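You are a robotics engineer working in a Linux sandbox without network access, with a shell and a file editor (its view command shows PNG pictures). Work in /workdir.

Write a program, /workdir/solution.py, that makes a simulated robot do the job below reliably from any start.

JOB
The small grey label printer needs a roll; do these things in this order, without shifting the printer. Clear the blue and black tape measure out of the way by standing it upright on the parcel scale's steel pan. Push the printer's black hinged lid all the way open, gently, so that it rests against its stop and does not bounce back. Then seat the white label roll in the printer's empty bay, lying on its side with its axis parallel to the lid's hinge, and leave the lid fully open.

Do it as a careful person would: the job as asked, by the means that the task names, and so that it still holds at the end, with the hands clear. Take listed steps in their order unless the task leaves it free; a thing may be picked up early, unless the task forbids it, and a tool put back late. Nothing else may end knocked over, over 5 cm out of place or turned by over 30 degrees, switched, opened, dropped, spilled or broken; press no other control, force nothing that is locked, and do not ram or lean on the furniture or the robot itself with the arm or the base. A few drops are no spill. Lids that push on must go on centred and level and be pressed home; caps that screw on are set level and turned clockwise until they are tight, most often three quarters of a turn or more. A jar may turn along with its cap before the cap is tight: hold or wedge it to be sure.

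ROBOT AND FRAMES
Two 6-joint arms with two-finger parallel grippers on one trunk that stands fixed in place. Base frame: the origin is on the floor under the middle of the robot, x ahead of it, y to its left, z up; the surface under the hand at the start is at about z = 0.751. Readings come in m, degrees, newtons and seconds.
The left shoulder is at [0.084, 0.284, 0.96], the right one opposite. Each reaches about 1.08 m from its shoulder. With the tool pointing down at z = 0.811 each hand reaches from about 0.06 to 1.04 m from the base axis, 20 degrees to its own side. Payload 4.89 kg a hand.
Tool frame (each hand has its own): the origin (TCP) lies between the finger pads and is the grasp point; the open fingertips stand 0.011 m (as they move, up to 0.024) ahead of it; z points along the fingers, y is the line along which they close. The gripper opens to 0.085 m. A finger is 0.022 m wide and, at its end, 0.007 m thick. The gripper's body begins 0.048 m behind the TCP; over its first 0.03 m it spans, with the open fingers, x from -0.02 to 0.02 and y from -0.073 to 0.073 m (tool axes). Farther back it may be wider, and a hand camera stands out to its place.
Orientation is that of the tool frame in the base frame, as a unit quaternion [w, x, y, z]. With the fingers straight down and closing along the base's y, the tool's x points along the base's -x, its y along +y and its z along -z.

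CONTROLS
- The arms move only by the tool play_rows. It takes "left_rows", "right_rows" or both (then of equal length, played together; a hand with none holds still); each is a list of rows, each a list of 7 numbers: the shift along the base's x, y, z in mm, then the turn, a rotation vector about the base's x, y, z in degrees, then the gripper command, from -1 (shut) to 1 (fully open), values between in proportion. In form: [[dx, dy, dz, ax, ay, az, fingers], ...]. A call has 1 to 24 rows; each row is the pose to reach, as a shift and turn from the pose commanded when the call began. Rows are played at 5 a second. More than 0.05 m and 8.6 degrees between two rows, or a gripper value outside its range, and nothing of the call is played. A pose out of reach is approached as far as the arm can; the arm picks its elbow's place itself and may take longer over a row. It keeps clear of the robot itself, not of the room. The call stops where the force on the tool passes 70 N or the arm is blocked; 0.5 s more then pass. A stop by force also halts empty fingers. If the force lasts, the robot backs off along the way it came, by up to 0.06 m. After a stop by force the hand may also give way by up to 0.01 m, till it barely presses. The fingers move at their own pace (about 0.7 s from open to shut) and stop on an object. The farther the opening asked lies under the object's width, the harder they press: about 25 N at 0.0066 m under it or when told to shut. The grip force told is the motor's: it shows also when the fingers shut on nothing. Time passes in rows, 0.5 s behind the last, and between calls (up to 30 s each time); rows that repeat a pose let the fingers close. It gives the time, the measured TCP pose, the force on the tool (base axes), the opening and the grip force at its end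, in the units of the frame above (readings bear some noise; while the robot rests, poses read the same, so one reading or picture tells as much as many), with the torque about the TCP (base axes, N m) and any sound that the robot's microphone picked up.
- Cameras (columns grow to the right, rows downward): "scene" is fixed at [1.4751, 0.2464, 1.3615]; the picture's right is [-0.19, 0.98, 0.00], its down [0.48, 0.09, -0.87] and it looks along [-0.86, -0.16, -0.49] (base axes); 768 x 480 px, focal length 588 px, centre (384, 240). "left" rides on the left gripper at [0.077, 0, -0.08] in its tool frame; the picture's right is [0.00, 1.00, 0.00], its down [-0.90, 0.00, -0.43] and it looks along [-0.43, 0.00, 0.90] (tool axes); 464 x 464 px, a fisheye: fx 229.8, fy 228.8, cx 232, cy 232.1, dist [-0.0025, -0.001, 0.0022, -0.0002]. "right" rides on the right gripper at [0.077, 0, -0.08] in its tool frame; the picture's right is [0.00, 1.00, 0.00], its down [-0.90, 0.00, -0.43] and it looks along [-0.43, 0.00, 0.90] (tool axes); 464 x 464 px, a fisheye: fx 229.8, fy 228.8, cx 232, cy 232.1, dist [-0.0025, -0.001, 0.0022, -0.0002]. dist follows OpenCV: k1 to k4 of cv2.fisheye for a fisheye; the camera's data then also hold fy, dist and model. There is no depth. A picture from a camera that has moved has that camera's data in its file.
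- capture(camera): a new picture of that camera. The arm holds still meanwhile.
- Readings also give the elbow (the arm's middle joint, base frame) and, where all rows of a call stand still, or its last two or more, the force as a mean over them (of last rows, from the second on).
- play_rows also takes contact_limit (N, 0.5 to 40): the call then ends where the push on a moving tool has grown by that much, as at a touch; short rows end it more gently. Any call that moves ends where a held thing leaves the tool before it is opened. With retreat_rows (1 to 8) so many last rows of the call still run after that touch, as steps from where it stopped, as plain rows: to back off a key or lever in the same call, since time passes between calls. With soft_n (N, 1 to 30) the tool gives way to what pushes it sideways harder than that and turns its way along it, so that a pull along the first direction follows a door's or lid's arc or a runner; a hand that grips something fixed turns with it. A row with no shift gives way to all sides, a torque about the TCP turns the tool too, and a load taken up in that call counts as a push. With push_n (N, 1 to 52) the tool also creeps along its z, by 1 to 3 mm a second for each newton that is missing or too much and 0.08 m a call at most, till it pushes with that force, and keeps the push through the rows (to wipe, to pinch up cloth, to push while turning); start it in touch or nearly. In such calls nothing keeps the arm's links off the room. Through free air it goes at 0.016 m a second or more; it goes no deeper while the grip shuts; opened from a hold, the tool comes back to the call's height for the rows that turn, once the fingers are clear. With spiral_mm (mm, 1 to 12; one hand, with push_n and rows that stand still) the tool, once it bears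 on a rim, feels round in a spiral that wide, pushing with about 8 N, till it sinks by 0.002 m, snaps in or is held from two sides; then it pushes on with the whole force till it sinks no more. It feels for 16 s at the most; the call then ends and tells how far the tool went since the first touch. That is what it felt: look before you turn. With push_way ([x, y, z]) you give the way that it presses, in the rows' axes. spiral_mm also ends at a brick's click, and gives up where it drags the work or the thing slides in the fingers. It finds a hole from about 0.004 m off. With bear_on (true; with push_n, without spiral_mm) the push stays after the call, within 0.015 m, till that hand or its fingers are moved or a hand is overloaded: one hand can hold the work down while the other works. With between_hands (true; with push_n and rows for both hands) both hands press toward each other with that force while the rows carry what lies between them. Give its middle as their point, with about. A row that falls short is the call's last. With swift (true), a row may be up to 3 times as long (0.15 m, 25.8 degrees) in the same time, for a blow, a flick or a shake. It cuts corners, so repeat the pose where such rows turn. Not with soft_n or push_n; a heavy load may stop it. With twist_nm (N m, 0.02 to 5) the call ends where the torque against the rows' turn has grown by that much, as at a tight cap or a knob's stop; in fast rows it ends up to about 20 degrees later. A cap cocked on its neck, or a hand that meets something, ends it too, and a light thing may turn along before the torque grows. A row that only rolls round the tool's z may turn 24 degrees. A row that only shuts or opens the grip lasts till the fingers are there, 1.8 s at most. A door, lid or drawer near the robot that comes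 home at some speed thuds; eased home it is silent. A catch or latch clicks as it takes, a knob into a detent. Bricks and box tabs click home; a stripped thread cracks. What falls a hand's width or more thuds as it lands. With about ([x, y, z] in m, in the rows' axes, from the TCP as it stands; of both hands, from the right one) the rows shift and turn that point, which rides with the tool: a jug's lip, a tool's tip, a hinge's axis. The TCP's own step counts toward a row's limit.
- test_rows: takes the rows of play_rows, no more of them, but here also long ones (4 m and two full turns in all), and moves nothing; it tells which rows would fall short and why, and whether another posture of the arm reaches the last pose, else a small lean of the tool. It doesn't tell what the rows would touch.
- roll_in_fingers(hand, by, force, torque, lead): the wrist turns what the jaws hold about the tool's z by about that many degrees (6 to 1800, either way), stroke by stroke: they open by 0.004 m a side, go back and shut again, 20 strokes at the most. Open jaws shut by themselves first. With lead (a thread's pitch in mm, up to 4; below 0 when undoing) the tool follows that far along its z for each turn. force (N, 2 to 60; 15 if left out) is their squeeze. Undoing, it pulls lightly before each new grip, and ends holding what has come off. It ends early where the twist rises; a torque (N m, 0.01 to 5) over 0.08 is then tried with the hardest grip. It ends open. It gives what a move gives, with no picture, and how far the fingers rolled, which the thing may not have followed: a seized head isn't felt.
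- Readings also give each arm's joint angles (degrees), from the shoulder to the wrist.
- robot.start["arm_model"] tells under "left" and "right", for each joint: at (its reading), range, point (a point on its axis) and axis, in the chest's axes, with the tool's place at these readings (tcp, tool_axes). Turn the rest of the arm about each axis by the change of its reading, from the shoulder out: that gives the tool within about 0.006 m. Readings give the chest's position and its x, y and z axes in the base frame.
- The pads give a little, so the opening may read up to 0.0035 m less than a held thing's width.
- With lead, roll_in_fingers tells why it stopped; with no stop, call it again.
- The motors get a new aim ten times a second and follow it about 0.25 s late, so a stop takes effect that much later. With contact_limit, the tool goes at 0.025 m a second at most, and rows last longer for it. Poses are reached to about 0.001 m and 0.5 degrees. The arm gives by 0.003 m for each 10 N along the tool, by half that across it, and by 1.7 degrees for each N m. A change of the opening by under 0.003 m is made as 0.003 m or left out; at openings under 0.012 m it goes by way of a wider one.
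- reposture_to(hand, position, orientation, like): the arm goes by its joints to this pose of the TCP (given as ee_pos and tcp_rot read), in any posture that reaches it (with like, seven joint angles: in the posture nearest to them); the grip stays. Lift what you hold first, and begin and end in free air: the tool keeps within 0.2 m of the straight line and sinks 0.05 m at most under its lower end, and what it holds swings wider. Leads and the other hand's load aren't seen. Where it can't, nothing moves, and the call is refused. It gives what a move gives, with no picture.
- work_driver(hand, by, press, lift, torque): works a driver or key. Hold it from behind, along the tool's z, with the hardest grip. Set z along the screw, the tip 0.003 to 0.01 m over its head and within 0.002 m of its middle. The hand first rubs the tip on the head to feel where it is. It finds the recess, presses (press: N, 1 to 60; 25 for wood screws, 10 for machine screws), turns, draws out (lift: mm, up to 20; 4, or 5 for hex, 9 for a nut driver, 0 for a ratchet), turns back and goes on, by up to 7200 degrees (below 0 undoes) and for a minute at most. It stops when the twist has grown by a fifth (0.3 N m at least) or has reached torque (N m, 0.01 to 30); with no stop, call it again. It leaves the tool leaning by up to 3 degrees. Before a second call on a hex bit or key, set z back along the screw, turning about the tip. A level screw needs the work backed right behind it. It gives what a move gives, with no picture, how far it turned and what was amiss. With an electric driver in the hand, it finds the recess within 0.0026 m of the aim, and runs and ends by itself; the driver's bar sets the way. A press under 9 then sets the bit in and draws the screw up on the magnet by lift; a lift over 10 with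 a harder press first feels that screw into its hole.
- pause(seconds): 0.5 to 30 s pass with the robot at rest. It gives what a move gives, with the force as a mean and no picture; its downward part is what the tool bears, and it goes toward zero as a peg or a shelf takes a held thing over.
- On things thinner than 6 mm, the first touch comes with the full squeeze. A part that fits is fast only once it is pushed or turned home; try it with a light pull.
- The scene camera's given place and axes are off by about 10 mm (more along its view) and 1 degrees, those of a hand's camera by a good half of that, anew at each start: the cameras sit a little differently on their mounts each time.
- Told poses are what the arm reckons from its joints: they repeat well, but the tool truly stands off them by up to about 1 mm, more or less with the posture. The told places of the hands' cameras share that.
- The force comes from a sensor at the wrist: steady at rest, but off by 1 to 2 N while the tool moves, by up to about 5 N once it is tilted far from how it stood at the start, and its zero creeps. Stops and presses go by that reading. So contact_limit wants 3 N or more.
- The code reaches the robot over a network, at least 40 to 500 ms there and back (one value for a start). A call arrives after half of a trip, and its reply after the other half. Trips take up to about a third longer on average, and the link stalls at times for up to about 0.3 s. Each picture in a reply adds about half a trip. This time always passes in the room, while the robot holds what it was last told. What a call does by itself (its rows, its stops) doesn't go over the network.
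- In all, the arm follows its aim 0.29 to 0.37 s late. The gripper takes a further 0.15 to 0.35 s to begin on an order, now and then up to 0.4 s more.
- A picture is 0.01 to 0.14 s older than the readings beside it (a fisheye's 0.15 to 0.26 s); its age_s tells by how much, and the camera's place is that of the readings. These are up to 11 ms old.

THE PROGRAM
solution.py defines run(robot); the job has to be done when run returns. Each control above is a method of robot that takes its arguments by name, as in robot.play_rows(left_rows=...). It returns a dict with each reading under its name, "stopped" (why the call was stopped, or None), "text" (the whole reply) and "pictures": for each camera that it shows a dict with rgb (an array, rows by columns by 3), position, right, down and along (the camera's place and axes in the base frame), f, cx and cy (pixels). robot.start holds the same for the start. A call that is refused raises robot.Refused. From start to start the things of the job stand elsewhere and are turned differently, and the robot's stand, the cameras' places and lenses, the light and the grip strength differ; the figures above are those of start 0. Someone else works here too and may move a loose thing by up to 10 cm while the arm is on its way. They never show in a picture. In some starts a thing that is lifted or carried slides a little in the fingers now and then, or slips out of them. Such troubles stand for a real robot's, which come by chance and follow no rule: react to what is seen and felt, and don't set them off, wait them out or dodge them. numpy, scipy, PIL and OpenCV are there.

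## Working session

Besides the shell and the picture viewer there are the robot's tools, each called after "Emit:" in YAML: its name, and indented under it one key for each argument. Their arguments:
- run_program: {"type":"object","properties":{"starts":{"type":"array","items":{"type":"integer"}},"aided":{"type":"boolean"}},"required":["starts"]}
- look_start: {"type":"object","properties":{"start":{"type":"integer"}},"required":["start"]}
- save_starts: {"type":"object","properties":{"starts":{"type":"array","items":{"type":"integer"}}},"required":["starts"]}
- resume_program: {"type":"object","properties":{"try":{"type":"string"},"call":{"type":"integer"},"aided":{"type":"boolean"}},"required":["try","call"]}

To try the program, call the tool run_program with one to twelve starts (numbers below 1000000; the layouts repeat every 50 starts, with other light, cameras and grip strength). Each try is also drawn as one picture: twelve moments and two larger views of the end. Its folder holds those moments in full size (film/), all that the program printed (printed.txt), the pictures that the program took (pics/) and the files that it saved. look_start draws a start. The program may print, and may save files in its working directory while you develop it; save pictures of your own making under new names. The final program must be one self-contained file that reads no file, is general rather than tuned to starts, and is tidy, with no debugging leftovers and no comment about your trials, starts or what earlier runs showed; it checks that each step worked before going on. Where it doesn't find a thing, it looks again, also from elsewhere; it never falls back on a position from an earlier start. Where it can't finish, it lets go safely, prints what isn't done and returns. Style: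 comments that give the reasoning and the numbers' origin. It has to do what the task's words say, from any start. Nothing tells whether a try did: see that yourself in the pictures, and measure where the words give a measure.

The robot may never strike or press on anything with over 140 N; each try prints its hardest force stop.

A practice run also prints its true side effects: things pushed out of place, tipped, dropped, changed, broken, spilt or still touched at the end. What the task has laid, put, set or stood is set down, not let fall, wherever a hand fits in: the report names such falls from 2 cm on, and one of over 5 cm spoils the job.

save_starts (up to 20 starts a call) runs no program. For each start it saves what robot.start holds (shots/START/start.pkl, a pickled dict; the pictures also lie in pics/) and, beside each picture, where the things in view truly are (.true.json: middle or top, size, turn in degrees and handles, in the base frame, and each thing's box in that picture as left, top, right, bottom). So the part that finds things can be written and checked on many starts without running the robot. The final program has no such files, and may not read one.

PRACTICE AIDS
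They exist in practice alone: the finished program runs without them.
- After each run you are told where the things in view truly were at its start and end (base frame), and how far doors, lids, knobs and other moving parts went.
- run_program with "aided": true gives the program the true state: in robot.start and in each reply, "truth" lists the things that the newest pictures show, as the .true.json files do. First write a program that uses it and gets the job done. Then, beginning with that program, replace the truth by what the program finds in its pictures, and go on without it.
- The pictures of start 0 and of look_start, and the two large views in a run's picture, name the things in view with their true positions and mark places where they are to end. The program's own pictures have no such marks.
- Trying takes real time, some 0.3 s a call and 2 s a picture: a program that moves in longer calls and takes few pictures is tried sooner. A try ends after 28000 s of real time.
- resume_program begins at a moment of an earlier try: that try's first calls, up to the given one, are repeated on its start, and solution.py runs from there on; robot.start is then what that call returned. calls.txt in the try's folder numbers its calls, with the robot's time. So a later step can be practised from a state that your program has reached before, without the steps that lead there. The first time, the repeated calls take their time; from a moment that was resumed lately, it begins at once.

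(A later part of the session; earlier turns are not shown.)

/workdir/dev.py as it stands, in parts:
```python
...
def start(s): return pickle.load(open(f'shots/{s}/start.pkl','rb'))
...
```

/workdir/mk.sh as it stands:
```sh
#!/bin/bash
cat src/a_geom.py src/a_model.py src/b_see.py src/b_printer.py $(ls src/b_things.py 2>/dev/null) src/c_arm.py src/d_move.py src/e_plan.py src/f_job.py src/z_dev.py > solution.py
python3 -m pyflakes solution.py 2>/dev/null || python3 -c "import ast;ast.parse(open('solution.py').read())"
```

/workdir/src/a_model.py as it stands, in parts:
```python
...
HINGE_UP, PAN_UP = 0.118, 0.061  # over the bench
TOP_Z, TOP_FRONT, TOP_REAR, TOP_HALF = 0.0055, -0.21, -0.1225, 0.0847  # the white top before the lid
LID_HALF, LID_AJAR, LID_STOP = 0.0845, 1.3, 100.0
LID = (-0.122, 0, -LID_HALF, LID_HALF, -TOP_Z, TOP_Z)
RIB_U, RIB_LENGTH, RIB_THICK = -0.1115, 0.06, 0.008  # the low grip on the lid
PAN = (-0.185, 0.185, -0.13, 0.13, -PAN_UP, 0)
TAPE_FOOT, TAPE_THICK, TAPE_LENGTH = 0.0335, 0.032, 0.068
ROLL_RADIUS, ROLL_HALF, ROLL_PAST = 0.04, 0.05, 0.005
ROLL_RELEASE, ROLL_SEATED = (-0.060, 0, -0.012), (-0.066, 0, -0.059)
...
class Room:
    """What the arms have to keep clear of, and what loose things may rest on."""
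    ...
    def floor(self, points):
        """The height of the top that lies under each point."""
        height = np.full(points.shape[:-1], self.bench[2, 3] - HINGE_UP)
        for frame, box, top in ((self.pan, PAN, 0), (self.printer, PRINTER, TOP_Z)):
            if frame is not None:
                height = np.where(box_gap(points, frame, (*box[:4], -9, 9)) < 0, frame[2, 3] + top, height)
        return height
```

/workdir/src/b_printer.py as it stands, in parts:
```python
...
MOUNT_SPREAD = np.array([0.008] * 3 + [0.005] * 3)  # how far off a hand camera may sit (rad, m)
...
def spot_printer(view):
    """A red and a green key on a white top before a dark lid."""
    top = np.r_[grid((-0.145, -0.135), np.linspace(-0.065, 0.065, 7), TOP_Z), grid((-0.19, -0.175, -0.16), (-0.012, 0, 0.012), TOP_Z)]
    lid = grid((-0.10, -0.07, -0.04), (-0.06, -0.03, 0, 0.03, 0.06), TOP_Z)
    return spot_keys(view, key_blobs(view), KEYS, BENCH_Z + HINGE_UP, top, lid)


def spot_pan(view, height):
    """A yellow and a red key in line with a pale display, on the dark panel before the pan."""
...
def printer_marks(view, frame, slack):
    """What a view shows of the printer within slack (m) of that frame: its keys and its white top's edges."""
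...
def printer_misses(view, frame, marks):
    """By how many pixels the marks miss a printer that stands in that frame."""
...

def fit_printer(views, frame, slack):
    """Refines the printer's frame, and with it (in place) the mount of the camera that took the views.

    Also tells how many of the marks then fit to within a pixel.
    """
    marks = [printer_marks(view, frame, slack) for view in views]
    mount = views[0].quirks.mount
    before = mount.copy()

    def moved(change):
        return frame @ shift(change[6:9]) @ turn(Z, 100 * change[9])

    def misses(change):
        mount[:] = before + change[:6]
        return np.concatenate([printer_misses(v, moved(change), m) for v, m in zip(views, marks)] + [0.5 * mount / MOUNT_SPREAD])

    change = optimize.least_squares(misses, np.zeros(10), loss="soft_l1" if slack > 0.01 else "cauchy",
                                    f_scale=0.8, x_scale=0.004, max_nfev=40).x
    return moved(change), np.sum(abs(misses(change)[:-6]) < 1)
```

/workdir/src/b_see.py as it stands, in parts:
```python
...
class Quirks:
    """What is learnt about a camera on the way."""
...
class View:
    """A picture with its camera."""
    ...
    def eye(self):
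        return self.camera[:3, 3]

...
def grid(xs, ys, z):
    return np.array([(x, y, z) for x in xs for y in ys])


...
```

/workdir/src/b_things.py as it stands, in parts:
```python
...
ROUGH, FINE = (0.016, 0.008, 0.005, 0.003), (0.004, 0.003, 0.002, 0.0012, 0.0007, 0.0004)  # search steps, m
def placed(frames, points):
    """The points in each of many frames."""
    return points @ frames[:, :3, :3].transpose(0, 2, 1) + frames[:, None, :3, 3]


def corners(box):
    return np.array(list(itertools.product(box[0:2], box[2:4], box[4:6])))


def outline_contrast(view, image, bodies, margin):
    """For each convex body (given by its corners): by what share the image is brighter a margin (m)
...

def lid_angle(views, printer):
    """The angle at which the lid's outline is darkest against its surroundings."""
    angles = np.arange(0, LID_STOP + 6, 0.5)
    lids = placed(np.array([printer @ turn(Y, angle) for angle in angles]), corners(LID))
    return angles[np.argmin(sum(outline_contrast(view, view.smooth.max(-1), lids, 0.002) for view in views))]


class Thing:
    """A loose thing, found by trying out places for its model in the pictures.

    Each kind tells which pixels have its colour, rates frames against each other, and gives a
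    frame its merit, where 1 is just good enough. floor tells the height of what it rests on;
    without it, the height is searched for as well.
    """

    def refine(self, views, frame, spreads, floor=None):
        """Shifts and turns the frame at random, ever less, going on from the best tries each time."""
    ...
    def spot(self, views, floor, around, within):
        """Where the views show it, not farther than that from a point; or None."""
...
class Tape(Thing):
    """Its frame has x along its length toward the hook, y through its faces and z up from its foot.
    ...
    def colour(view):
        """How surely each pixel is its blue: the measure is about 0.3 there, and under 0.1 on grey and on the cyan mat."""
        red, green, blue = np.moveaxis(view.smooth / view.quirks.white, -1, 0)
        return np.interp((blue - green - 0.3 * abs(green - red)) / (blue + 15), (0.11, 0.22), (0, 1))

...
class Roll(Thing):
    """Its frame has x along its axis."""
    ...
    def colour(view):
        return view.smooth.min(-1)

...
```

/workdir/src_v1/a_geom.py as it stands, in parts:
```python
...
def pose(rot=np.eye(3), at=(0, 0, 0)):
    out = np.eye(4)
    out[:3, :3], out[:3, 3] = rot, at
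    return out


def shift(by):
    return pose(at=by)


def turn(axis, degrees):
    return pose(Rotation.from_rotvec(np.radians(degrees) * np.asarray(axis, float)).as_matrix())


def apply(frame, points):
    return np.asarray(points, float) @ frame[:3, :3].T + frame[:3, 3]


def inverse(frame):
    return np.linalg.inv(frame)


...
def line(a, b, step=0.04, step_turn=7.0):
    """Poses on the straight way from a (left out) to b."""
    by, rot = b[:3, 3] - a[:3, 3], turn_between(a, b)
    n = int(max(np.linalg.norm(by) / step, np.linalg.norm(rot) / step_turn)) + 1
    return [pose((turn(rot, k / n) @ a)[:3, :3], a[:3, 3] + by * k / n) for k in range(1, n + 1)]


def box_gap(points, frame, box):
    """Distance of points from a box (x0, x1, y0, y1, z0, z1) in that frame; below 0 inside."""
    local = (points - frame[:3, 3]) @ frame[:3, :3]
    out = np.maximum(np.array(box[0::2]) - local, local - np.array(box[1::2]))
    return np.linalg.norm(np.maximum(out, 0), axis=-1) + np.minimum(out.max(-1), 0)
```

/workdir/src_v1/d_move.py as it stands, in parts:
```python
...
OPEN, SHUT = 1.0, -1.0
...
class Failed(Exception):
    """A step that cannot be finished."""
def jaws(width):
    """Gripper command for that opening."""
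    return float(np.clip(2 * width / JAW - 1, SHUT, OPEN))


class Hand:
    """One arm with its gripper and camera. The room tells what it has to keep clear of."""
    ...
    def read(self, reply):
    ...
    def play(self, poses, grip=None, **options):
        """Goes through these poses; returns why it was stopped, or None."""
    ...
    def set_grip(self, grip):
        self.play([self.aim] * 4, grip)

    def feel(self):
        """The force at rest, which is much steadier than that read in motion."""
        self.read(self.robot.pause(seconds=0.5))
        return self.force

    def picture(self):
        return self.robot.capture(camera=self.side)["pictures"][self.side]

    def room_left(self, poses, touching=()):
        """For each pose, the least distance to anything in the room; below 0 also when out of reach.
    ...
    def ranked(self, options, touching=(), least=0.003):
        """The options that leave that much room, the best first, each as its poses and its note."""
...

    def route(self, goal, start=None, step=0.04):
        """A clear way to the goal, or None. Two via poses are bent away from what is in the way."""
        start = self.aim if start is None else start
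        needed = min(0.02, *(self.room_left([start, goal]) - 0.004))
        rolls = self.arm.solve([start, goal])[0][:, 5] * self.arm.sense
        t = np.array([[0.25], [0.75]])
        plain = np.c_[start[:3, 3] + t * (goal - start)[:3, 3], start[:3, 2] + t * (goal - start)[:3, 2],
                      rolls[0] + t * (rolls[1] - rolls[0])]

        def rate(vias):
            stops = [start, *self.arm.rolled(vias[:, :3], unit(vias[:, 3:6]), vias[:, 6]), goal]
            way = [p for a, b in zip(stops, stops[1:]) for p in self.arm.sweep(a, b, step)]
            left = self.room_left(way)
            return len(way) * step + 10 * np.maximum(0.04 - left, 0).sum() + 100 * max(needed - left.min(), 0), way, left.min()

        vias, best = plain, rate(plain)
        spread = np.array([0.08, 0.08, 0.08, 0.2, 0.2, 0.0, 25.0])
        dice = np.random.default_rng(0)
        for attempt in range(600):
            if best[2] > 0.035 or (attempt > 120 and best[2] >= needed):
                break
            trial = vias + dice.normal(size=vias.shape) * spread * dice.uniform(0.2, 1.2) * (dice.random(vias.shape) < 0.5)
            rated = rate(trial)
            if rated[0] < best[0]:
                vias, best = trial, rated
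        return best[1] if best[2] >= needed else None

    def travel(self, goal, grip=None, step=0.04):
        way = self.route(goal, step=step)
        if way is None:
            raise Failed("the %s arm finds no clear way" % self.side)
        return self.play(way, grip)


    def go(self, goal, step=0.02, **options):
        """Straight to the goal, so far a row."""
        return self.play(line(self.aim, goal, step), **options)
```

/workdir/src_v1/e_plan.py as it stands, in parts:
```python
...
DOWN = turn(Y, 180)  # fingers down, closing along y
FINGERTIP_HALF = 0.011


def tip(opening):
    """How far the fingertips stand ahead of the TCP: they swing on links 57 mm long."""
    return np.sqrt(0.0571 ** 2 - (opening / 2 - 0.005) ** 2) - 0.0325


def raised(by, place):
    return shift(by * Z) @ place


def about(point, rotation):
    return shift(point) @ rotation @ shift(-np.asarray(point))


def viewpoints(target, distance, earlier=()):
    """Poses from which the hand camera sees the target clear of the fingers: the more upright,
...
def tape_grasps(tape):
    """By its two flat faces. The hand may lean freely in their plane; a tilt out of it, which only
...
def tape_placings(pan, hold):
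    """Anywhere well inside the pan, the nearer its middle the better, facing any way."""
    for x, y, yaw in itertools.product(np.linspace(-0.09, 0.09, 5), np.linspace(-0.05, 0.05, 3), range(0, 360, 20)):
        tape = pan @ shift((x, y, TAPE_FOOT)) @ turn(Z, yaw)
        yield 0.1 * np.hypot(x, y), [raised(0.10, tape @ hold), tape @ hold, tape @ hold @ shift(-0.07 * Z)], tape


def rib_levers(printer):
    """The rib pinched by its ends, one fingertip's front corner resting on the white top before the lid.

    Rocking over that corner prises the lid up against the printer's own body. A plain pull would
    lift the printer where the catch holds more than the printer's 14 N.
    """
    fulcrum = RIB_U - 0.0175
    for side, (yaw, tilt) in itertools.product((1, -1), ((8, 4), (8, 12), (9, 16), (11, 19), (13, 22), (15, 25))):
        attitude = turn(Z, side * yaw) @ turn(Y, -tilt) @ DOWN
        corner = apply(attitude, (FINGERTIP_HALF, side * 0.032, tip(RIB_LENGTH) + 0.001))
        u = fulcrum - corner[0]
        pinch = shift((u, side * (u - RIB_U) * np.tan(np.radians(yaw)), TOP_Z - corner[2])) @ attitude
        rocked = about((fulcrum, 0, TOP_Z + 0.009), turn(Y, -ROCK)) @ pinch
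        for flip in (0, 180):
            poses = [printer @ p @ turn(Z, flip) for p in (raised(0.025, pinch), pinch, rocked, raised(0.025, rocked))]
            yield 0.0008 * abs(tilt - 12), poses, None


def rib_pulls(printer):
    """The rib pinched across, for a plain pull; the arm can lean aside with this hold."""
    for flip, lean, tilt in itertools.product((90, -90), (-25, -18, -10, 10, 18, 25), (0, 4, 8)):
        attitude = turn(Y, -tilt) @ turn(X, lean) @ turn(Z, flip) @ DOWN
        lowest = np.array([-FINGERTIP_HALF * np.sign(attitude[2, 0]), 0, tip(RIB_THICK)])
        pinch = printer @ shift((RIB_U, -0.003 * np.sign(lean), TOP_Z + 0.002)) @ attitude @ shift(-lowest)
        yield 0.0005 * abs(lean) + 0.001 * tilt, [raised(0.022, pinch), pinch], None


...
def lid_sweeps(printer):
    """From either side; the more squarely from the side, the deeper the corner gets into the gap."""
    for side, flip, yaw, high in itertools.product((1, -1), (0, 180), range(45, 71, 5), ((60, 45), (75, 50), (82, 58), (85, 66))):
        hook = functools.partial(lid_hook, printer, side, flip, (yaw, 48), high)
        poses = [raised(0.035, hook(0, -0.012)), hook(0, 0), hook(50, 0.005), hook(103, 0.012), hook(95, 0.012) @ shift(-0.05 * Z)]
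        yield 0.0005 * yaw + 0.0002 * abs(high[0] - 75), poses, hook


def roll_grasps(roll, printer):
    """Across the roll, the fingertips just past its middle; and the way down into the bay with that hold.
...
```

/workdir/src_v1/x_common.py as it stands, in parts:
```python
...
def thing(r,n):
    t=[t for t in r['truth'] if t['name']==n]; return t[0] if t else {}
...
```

View /workdir/m.png

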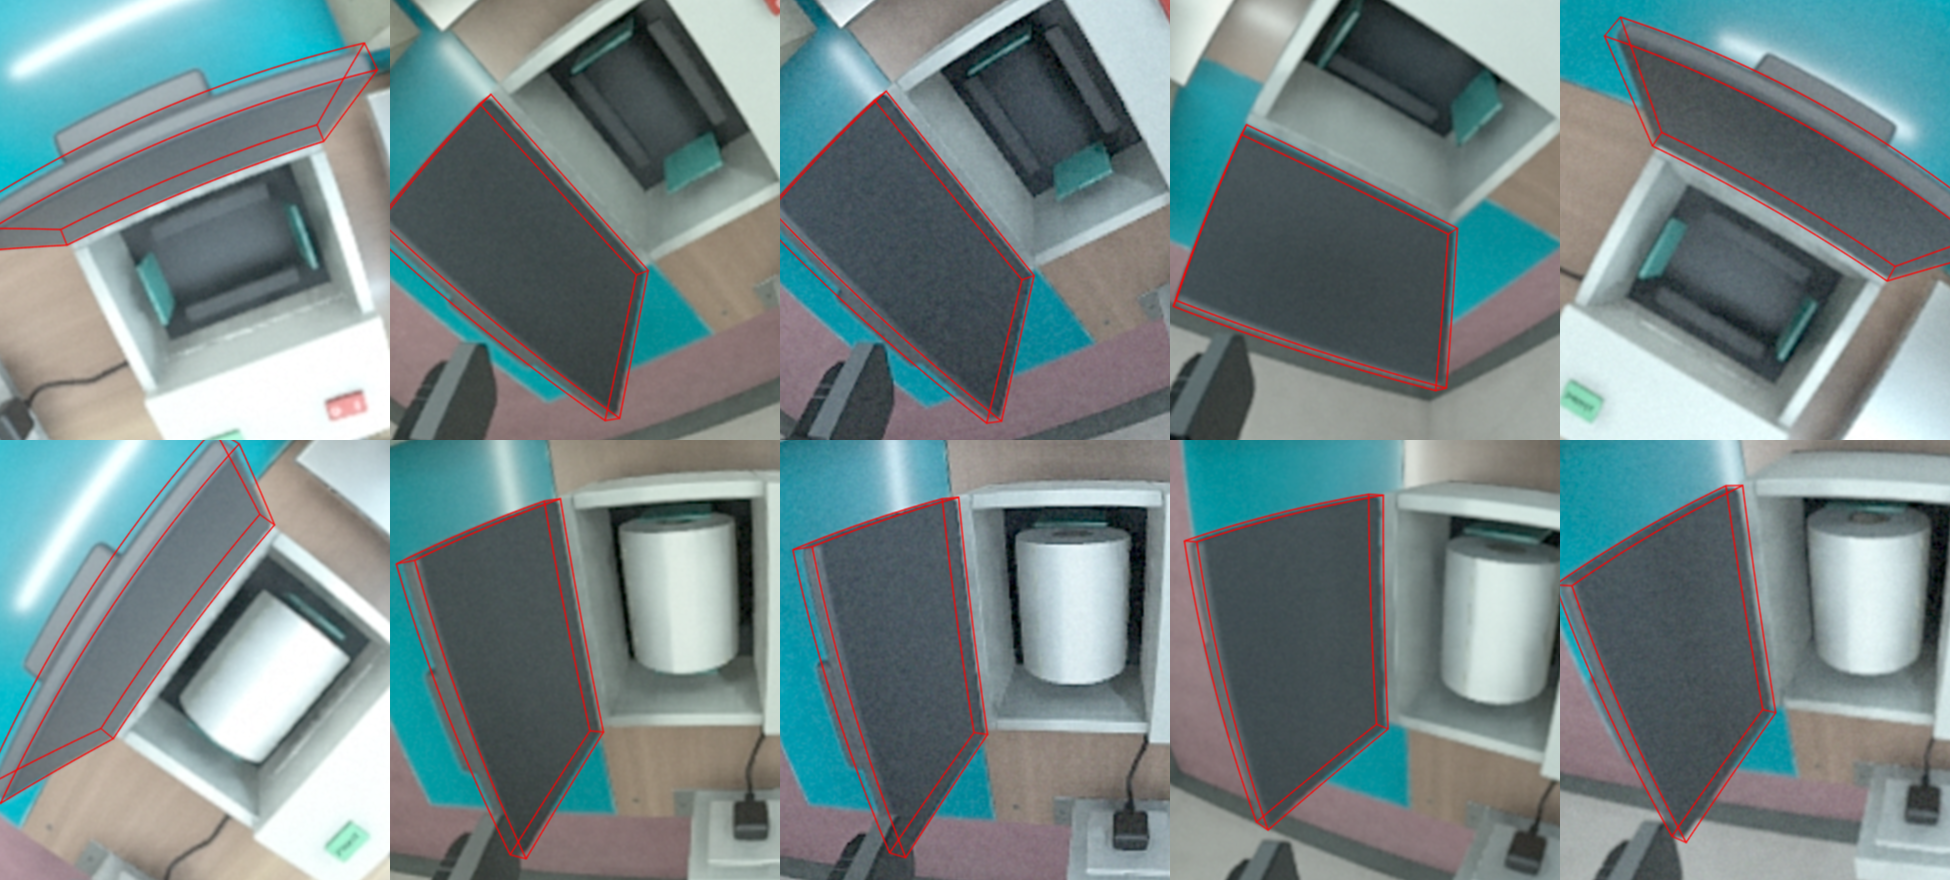

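```bash
cd /workdir && python3 - <<'E'
s=open('src/a_model.py').read()
s=s.replace('LID = (-0.122, 0, -LID_HALF, LID_HALF, -TOP_Z, TOP_Z)','LID = (-0.1205, 0, -LID_HALF, LID_HALF, -0.005, 0.0045)')
open('src/a_model.py','w').write(s)

s=open('src/b_printer.py').read()
a=s.index('\n\n\n\ndef fit_printer')
s=s[:a]+'''


def fit_printer(views, frame, free):
    """Refines the printer's frame, looking for its marks ever nearer to where they are due.

    free picks what may change, of: the camera's mount (0 to 5; changed in place), the printer's
    height (6), place (7, 8) and turn (9). Also tells how many marks then fit to within a pixel.
    """
    mount = views[0].quirks.mount
    first = np.r_[mount, np.zeros(4)]

    def moved(values):
        state = first.copy()
        state[free] = values
        mount[:] = state[:6]
        return frame @ shift(state[[7, 8, 6]]) @ turn(Z, 100 * state[9])

    def misses(values, marks):
        trial = moved(values)
        return np.concatenate([printer_misses(v, trial, m) for v, m in zip(views, marks)] + [0.5 * mount / MOUNT_SPREAD])

    values = first[free]
    for slack, loss in ((0.02, "soft_l1"), (0.005, "cauchy"), (0.002, "cauchy")):
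        marks = [printer_marks(view, moved(values), slack) for view in views]
        values = values + optimize.least_squares(lambda change: misses(values + change, marks), 0 * values,
                                                 loss=loss, f_scale=0.8, x_scale=0.004, max_nfev=40).x
    return moved(values), np.sum(abs(misses(values, marks)[:-6]) < 1)
'''
open('src/b_printer.py','w').write(s)

s=open('src/b_things.py').read()
a=s.index('def lid_angle'); b=s.index('class Thing')
s=s[:a]+'''def lid_angle(view, printer):
    """The angle at which the lid's outline is darkest against its surroundings, and its face nowhere white."""
    angles = np.arange(0, LID_STOP + 6, 0.5)
    frames = np.array([printer @ turn(Y, angle) for angle in angles])
    face = view.colour(placed(frames, grid(np.linspace(-0.11, -0.01, 9), np.linspace(-0.078, 0.078, 13), 0))).min(-1)
    white = np.median(view.colour(apply(printer, grid([-0.14], np.linspace(-0.06, 0.06, 7), TOP_Z))))
    contrast = outline_contrast(view, view.smooth.max(-1), placed(frames, corners(LID)), 0.003)
    return angles[np.argmin(contrast + 0.5 * np.mean(face > 0.55 * white, 1))]


'''+s[b:]
open('src/b_things.py','w').write(s)

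s=open('src/d_move.py').read()
a=s.index('    def travel(')
s=s[:a]+'''    def travel(self, goal, grip=None, step=0.04):
        """To the goal by a clear way. Only a load that slips out may end that early."""
        way = self.route(goal, step=step)
        if way is None:
            raise Failed("the %s arm finds no clear way" % self.side)
        stopped = self.play(way + [goal] * 2, grip)
        if stopped:
            raise Failed("the %s arm was stopped on its way: %s" % (self.side, stopped))
        self.aim = self.pose  # in free air it is where it is told to be; this clears what stops have left unknown

    def go(self, goal, step=0.02, **options):
        """Straight to the goal, so far a row."""
        return self.play(line(self.aim, goal, step), **options)

    def touch(self, goal, step, limit=3):
        """Straight toward the goal until something is in the way; tells whether something was.

        The force reading wavers in motion, so a touch counts only when a second try gets no farther.
        """
        for attempt in range(8):
            before = self.pose
            if not self.go(goal, min(step, 0.001) if attempt else step, contact_limit=limit + 0.5 * (attempt > 0)):
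                return False
            if attempt and np.linalg.norm((self.pose - before)[:3, 3]) < 0.0015:
                break
        return True
'''
s=s.replace('''    def picture(self):
        return self.robot.capture(camera=self.side)["pictures"][self.side]

''','')
s=s.replace('''def route(self, goal, start=None, step=0.04):''','def route(self, goal, step):').replace("        start = self.aim if start is None else start\n","        start = self.aim\n").replace("self.route(goal, step=step)","self.route(goal, step)")
open('src/d_move.py','w').write(s)

s=open('src/e_plan.py').read()
a=s.index('def rib_levers'); b=s.index('def rib_pulls')
s=s[:a]+'''def rocked(printer, pinch, angle):
    return printer @ about((FULCRUM, 0, TOP_Z + 0.009), turn(Y, -angle)) @ inverse(printer) @ pinch


def rib_levers(printer):
    """The rib pinched by its ends, one fingertip's front corner resting on the white top before the lid.

    Rocking over that corner prises the lid up against the printer's own body. A plain pull would
    lift the printer where the catch holds more than the printer's 14 N.
    """
    for side, (yaw, tilt) in itertools.product((1, -1), ((8, 4), (8, 8), (8, 12), (8, 15), (8, 18), (10, 22), (12, 25))):
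        attitude = turn(Z, side * yaw) @ turn(Y, -tilt) @ DOWN
        corner = apply(attitude, (FINGERTIP_HALF, side * 0.032, tip(RIB_LENGTH) + 0.001))
        u = FULCRUM - corner[0]
        for flip in (0, 180):
            pinch = printer @ shift((u, side * (u - RIB_U) * np.tan(np.radians(yaw)), TOP_Z - corner[2])) @ attitude @ turn(Z, flip)
            far = rocked(printer, pinch, ROCKS[-1])
            yield 0.0008 * abs(tilt - 12) + 0.004 * (yaw - 8), [raised(0.025, pinch), pinch, far, raised(0.025, far)], None


'''+s[b:]
s=s.replace('FINGERTIP_HALF = 0.011\n','FINGERTIP_HALF = 0.011\nFULCRUM = RIB_U - 0.0175\nROCKS = 14, 20\n')
open('src/e_plan.py','w').write(s)
E
cat > src/f_job.py <<'E'


# ---------------------------------------------------------------- the job

def first(choices, what):
    for choice in choices:
        return choice
    raise Failed("the arm has no room or reach to " + what)


class Job:
    def __init__(self, robot):
        self.robot, self.room = robot, Room()
        self.hands = left, right = [Hand(robot, side, self.room) for side in ("left", "right")]
        left.other, right.other = right, left
        self.quirks = {name: Quirks() for name in ("scene", "left", "right")}
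        self.hand = left
        self.tape, self.roll = Tape(), Roll()

    # ------------------------------------------------------------ looking

    def view(self, camera=None):
        camera = camera or self.hand.side
        return View(self.robot.capture(camera=camera)["pictures"][camera], self.quirks[camera])

    def look(self, target, distance, earlier, least=0.025):
        """A view of the target, unlike those from the earlier poses; its own pose is added to them."""
        hand = self.hand
        places = [place for (place,), _ in hand.ranked(viewpoints(target, distance, earlier), least=least)]
        hand.travel(first((p for p in places[:40:4] if hand.route(p, 0.04)), "look"), OPEN)
        earlier.append(hand.aim)
        return self.view()

    def find_printer(self):
        views = {name: View(picture, self.quirks[name]) for name, picture in self.robot.start["pictures"].items()}
        lookouts = [(hand, shift((x, y * side, 1.25)) @ turn(Z, heading) @ turn(Y, -25) @ turn(Z, 90 * side) @ DOWN)
                    for heading in (20, -20) for hand, side, x, y in ((self.hands[1], -1, 0.45, 0.12), (self.hands[0], 1, 0.35, 0.15))]
        while True:
            frame, merit = max(((f, m + (m > 0) * (name != "scene")) for name, v in views.items() for f, m in [spot_printer(v)]), key=lambda s: s[1])
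            if merit:
                self.room.printer = self.room.bench = frame
                return
            if not lookouts:
                raise Failed("the printer is not to be seen")
            hand, place = lookouts.pop(0)
            hand.travel(place)
            views = {name: self.view(name) for name in (hand.side, "scene")}

    def choose_hand(self):
        printer = self.room.printer
        self.hand = min(self.hands, key=lambda h: np.linalg.norm(h.arm.base - apply(printer, (RIB_U, 0, 0))))
        idle = self.hand.other
        side = np.sign(idle.arm.base[1])
        rests = [(0.05 * (0.5 - y), [shift((x, side * y, 1.24)) @ DOWN], None) for x in (0.3, 0.42) for y in (0.3, 0.4, 0.5)]
        idle.travel(first(idle.ranked(rests, least=0.03), "draw back")[0][0])

    def survey(self):
        room = self.room
        room.things["tape measure"] = room.printer, (*LID[:4], 0, 0.08)
        views, places = [], []
        for aside, distance in ((0, 0.2), (0, 0.15), (-0.07, 0.13), (0.07, 0.13), (0, 0.13), (-0.05, 0.15), (0.05, 0.15), (0, 0.17)):
            views.append(self.look(apply(room.printer, (-0.16, aside, 0)), distance, places, least=0.03 if views else 0.05))
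            if len(views) == 1:
                frame, merit = spot_printer(views[0])
                room.printer = frame if merit else room.printer
            room.printer, fitting = fit_printer(views, room.printer, slice(0, 10))
            room.bench = room.printer
            self.note("survey", fitting)
            if fitting > 260:
                break
        else:
            raise Failed("the printer's outline does not fit its pictures")
        white = np.median([view.colour(apply(room.printer, grid([-0.14], (-0.03, 0, 0.03), TOP_Z))) for view in views], (0, 1))
        views[0].quirks.white = white / white.mean()

    def find_pan(self):
        room, places = self.room, []
        for u, v in ((-0.2, -0.33), (-0.3, -0.3), (-0.12, -0.3), (-0.2, -0.42), (-0.2, -0.2), (-0.35, -0.38)):
            view = self.look(apply(room.bench, (u, v, PAN_UP - HINGE_UP)), 0.27, places)
            pan, merit = spot_pan(view, room.bench[2, 3] + PAN_UP - HINGE_UP)
            self.note("pan", merit, frame=pan, name="scale platter")
            if merit:
                room.pan = pan
                room.things["scale"] = pan, (-0.195, 0.195, -0.205, 0.135, -PAN_UP, 0)
                return
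        raise Failed("the scale's pan is not to be seen")

    def locate(self, thing, likely):
        """The thing's frame, and two views that agree on it. Looks where it likely is, then all over the bench."""
        room, places = self.room, []
        tour = apply(room.bench, [(u, v, -0.06) for u, v in ((-0.5, -0.3), (-0.45, 0), (-0.15, 0.05), (-0.18, -0.33), (0.1, 0), (-0.6, -0.55))])
        for target in (likely, likely, *tour):
            try:
                views = [self.look(target, 0.24, places)]
                frame = thing.spot(views, room.floor, target, 0.35)
                self.note("glimpse", frame=frame, name=thing.name, views=views, thing=thing)
                for _ in range(2 * (frame is not None)):
                    views = [views[-1], self.look(frame[:3, 3], 0.14, [self.hand.aim])]
                    found = thing.spot(views, room.floor, frame[:3, 3], 0.15)
                    self.note("found", frame=found, name=thing.name, views=views, thing=thing)
                    if found is not None:
                        room.things[thing.name] = found, thing.box
                        return found, views
            except Failed as trouble:
                self.note("no look: %s" % trouble)
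        raise Lost("the %s is not to be seen" % thing.name)

    def check_printer(self, places):
        """Looks whether the printer was nudged. Gives the view and the lid's angle."""
        room = self.room
        for _ in range(4):
            view = self.look(apply(room.printer, (-0.09, 0, 0.02)), 0.17, places)
            frame, fitting = fit_printer([view], room.printer, slice(7, 10))
            if fitting > 35:
                room.printer = frame
                angle = lid_angle(view, frame)
                room.things["lid"] = frame @ turn(Y, angle), (*LID[:5], 0.015)
                self.note("check", fitting, angle)
                return view, angle
        raise Failed("the printer's outline does not fit its pictures")

    # ------------------------------------------------------------ taking and setting down

    def take(self, thing, frame, views, way, width):
        """Picks the thing up, if a last look from just above still shows it there."""
        hand, room = self.hand, self.room
        hand.travel(way[0], OPEN)
        view = self.view()
        better = thing.refine(views + [view] * 2, frame, FINE, room.floor)
        self.note("near", frame=better, name=thing.name, views=[view], thing=thing)
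        if thing.merit(view, better) < 1 or np.linalg.norm((better - frame)[:3, 3]) > 0.008:
            raise Failed("the %s has moved" % thing.name)
        near, grasp, lifted = better @ inverse(frame) @ way
        hand.go(near)
        if hand.touch(grasp, 0.005, 4) and np.linalg.norm((hand.pose - grasp)[:3, 3]) > 0.003:
            hand.go(near)
            raise Failed("the fingers met something beside the %s" % thing.name)
        hand.set_grip(SHUT)
        self.note("grip")
        if abs(hand.gap - width) > 0.006:
            hand.set_grip(OPEN)
            hand.go(near)
            raise Failed("the fingers did not close on the %s" % thing.name)
        del room.things[thing.name]
        hand.load = np.array([[*(inverse(grasp) @ better)[:3, 3], max(thing.box) + 0.01]])
        hand.go(lifted, 0.01)
        self.still_held(thing, width)

    def still_held(self, thing, width):
        if abs(self.hand.gap - width) > 0.006:
            raise Failed("the %s has slipped out" % thing.name)

    def stand_tape(self, tape, views):
        hand, room = self.hand, self.room
        way, hold, (above, down, away), stood = first(
            (taking + placing for taking in hand.ranked(tape_grasps(tape), ("tape measure", "printer", "scale", "bench"))[:40]
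             for placing in hand.ranked(tape_placings(room.pan, taking[1]), ("tape measure", "scale"))), "move the tape measure")
        self.take(self.tape, tape, views, way, TAPE_THICK)
        hand.travel(above, step=0.03)
        hand.go(raised(0.025, down))
        if not hand.touch(raised(-0.012, down), 0.002):
            raise Failed("the pan is not felt under the tape measure")
        self.note("tape down", (hand.pose - down)[2, 3])
        hand.set_grip(OPEN)
        hand.load = hand.load[:0]
        hand.go(away)
        room.things["tape measure"] = stood, self.tape.box

    def clear_tape(self):
        hand, room = self.hand, self.room
        likely = apply(room.printer, (-0.06, 0, 0.04))
        self.find_pan()
        for _ in range(TRIES):
            tape, views = self.locate(self.tape, likely)
            if tape[2, 2] > 0.9 and box_gap(tape[:3, 3], room.pan, (*PAN[:4], -1, 1)) < -0.045:
                return
            try:
                self.stand_tape(tape, views)
            except Failed as trouble:
                self.note("TROUBLE %s" % trouble)
                self.let_go()
            likely = hand.pose[:3, 3] * (1, 1, 0) + (room.floor(hand.pose[:3, 3]) + 0.04) * Z
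        raise Failed("the tape measure does not stay on the pan")

    def let_go(self):
        """Sets down what the hand still holds, right where it is, and draws back."""
        hand = self.hand
        if len(hand.load):
            hand.feel()
            if hand.gap > 0.02:
                hand.touch(raised(-0.4, hand.aim), 0.004)
                hand.set_grip(OPEN)
            hand.load = hand.load[:0]
            hand.touch(hand.aim @ shift(-0.05 * Z), 0.005, 6)

    # ------------------------------------------------------------ the lid

    def lever_lid(self, above, pinch):
        hand, room = self.hand, self.room
        hand.travel(above, jaws(0.07))
        hand.touch(raised(0.004, pinch), 0.005, 4)
        if not hand.touch(raised(-0.01, pinch), 0.001):
            raise Failed("the printer's top is not felt")
        error = (hand.pose - pinch)[2, 3] - (tip(RIB_LENGTH) - tip(hand.gap)) * pinch[2, 2]
        self.note("touch", error)
        room.printer, room.bench, pinch = (raised(error, p) for p in (room.printer, room.bench, pinch))
        for angle in ROCKS:
            far = rocked(room.printer, pinch, angle)
            hand.go(pinch)
            hand.play([pinch] * 5, SHUT)
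            hand.play(line(pinch, raised(0.001, far), step_turn=4.1) + [raised(0.001, far)] * 2 + [raised(0.004, far)] * 3)
            self.note("rocked")
            pull = hand.force[2]
            hand.set_grip(jaws(0.074))
            self.note("let go", hand.force[2] - pull)
            if hand.force[2] - pull < 4.7:
                break
        hand.go(raised(0.025, far))

    def pull_lid(self, above, pinch):
        hand = self.hand
        hand.travel(above, jaws(0.024))
        hand.touch(raised(0.004, pinch), 0.005, 4)
        if not hand.touch(raised(-0.008, pinch), 0.001):
            raise Failed("the printer's top is not felt")
        self.note("touch", (hand.pose - pinch)[2, 3])
        pinch = raised((hand.pose - pinch)[2, 3] + 0.001, pinch)
        hand.play([pinch] * 5, SHUT)
        hand.play([raised(0.011, pinch)] * 4)
        self.note("pulled")
        hand.go(raised(0.005, pinch), 0.002)
        hand.set_grip(jaws(0.024))
        hand.go(above)
        self.note("away")

    def unlatch(self):
        hand, printer = self.hand, self.room.printer
        levers = hand.ranked(rib_levers(printer), ("printer", "lid"))
        if levers:
            self.lever_lid(*levers[0][0][:2])
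        else:
            self.pull_lid(*first(hand.ranked(rib_pulls(printer), ("printer", "lid")), "take the lid by its rib")[0])

    def sweep_lid(self, start):
        hand, printer = self.hand, self.room.printer
        (above, *_), hook = first(hand.ranked(lid_sweeps(printer), ("printer", "lid")), "lift the lid")
        hand.travel(raised(0.035, hook(start, -0.012)), OPEN)
        hand.go(hook(start, -0.012))
        hand.go(hook(start, -0.004))
        hand.touch(hook(start, 0.006), 0.0005)
        entry = hook(start, 0)
        depth = min((hand.pose - entry)[:3, 3] @ (hook(start, 1) - entry)[:3, 3], 0.003)
        self.note("entry", depth, hook.args[1:3], hook.args[3:])

        def under(angle):
            return hook(angle, depth + np.interp(angle, (3, 35, 70), (0, 0.0005, 0.010)))

        stopped = hand.play([under(a) for a in np.r_[start:LID_STOP - 5:2, LID_STOP - 5]], contact_limit=6)
        self.note("arc %s" % stopped)
        if not stopped:
            moving = hand.feel()
            for angle in np.arange(LID_STOP - 4.5, LID_STOP + 4, 0.5):
                hand.play([under(angle)] * 3)
                if (moving - hand.force) @ printer[:3, 0] > 2:
                    break
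            self.note("stop", angle)
            hand.go(under(LID_STOP - 5), 0.002)
        hand.go(hand.aim @ shift(-0.05 * Z))

    def open_lid(self, angle=0):
        for _ in range(TRIES):
            try:
                if angle < 20:
                    self.unlatch()
                self.room.things.pop("lid", None)
                self.sweep_lid(LID_AJAR if angle < 20 else angle - 8)
            except Failed as trouble:
                self.note("TROUBLE %s" % trouble)
            self.room.things["lid"] = self.room.printer @ turn(Y, LID_STOP), (*LID[:5], 0.015)
            angle = self.check_printer([])[1]
            if angle > LID_STOP - 3:
                return
        raise Failed("the lid does not stay open")

    # ------------------------------------------------------------ the roll

    def lay_roll(self, roll, views):
        hand, room = self.hand, self.room
        poses, hold = first(hand.ranked(roll_grasps(roll, room.printer), ("roll", "bench", "printer", "lid", "scale")), "move the roll")
        above, seat = poses[3:]
        self.take(self.roll, roll, views, poses[:3], 2 * ROLL_RADIUS)
        hand.travel(above, step=0.03)
        self.view()
        hand.go(raised(0.06, seat), 0.01)
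        hand.touch(seat, 0.004, 3.5)
        self.note("seat", (hand.pose - seat)[2, 3])
        hand.set_grip(jaws(0.083))
        hand.load = hand.load[:0]
        hand.go(raised(0.045, seat), 0.01)
        hand.go(above, grip=OPEN)

    def seat_roll(self):
        hand, room = self.hand, self.room
        likely = apply(room.bench, (-0.5, -0.2, -0.05))
        for _ in range(TRIES):
            try:
                self.lay_roll(*self.locate(self.roll, likely))
            except Failed as trouble:
                self.note("TROUBLE %s" % trouble)
                self.let_go()
            likely = hand.pose[:3, 3] * (1, 1, 0) + (room.floor(hand.pose[:3, 3]) + 0.04) * Z
            places = []
            views = [self.check_printer(places)[0] for _ in range(2)]
            seated = room.printer @ shift(ROLL_SEATED) @ turn(Z, 90)
            roll = self.roll.refine(views, seated, (0.006,) + FINE)
            self.note("bay", (inverse(seated) @ roll)[:3, 3], frame=roll, name="roll", views=views, thing=self.roll)
            if np.mean([self.roll.merit(v, roll) for v in views]) > 0.8 and np.linalg.norm((roll - seated)[:3, 3]) < 0.02:
                return
        raise Failed("the roll does not go into the bay")

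    def run(self):
        self.find_printer()
        self.note("first")
        self.choose_hand()
        self.survey()
        self.clear_tape()
        self.open_lid()
        self.seat_roll()
        self.note("end")


TRIES = 4


class Lost(Exception):
    pass
E
cat > src/z_dev.py <<'E'


import pickle
np.set_printoptions(precision=4,suppress=True,linewidth=200)
LM={'bench lamp switch':(-0.4355,0.238),'print button':(-0.175,0.045),'printer switch':(-0.175,-0.045)}
def true_frame(T,far=True):
    a=[(0,0)]; b=[T['printer lid']['pivot'][:2]]
    for k,v in LM.items():
        if k in T and (far or 'print' in k): a.append(v); b.append(T[k]['centre'][:2])
    a=np.array(a);b=np.array(b); A=(a-a.mean(0))@[1,1j];B=(b-b.mean(0))@[1,1j]
    y=np.angle((B*A.conj()).sum()); F=np.eye(4); F[:2,:2]=[[np.cos(y),-np.sin(y)],[np.sin(y),np.cos(y)]]
    F[:2,3]=b.mean(0)-F[:2,:2]@a.mean(0); F[2,3]=T['printer lid']['pivot'][2]
    return F
def say(*a): print(*a,file=open('notes.txt','a'))
class Spy:
    def __init__(s,robot):
        s.r=robot; s.start=robot.start; s.Refused=robot.Refused; s.T={}; s.log=[]; s.calls=[]; s.F=None; s.n=0; s.see(robot.start)
    def see(s,r):
        for t in r.get('truth') or []: s.T[t['name']]=t
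        if s.F is None and 'printer lid' in s.T and 'print button' in s.T: s.F=true_frame(s.T); s.p0=np.array(s.T['printer lid']['pivot']); s.c0=np.array(s.T['print button']['centre'])
    def __getattr__(s,name):
        def call(**k):
            r=getattr(s.r,name)(**k); s.n+=1; s.see(r)
            s.calls.append((s.n,name,k,{a:b for a,b in r.items() if a!='pictures'}))
            if name=='capture':
                j=s.job; q=j.quirks[k['camera']]; s.log.append(dict(n=s.n,camera=k['camera'],truth=dict(s.T),printer=j.room.printer,bench=j.room.bench,pan=j.room.pan,mount=q.mount.copy(),white=q.white,hand=j.hand.pose,F=s.F,things=dict(j.room.things)))
            else:
                x=[l for l in r['text'].split('\n') if l and not l.startswith(('left','right','chest','time','truth'))]
                if (x or r['stopped']) and not ('contact_limit' in k and 'heard' not in r['text'] and 'contact' in str(r['stopped'])): say('   #%d'%s.n,r['stopped'],str(x)[:250])
            return r
        return call
def note(self,tag,*more,frame=None,name=None,views=(),thing=None):
    s=self.robot; h=self.hand; F=self.room.printer; out=['#%d %.0fs %s'%(s.n,h.reply['time_s'],tag)]
    if name:
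        t=s.T.get({'roll':'label roll'}.get(name,name)); m=180 if name=='roll' else 360
        if frame is None: out+=['NONE']
        else:
            out+=[name[:4],'at',apply(inverse(F),frame[:3,3]).round(3),'up',frame[2,:3].round(),'merit',np.round([thing.merit(v,frame) for v in views],2)]
            if t: D=inverse(shift(t.get('top',t.get('centre')))@turn(Z,t['yaw']))@frame; out+=['err',(D[:3,3]*1000).round(1),round((np.degrees(np.arctan2(D[1,0],D[0,0]))+m/2)%m-m/2,1),'tilt',t.get('tilt')]
    elif tag in('first','survey','check'):
        if s.F is not None: D=inverse(true_frame(s.T,False) if tag=='check' else s.F)@F; out+=['err at rib',((apply(D,(-0.11,0,0))-(-0.11,0,0))*1000).round(1),np.degrees(D[1,0]).round(2),'lid',s.T['printer lid']['now']]
    else:
        if 'printer lid' in s.T and s.F is not None: t=s.T['printer lid']; out+=['lid',t['now'],((t['pivot']-s.p0)*1000).round(0),((s.T['print button']['centre']-s.c0)*1000).round(0)]
        if F is not None: out+=['F',(h.force@F[:3,:3]).round(1),'gap',h.gap]
    say(*out,*[np.round(m,4) for m in more])
Job.note=note
def run(robot):
    spy=Spy(robot); job=spy.job=Job(spy)
    try: job.run()
    finally: pickle.dump(spy.log,open('log.pkl','wb')); pickle.dump(spy.calls,open('calls.pkl','wb'))
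E
./mk.sh
```

```text
(no output)
```

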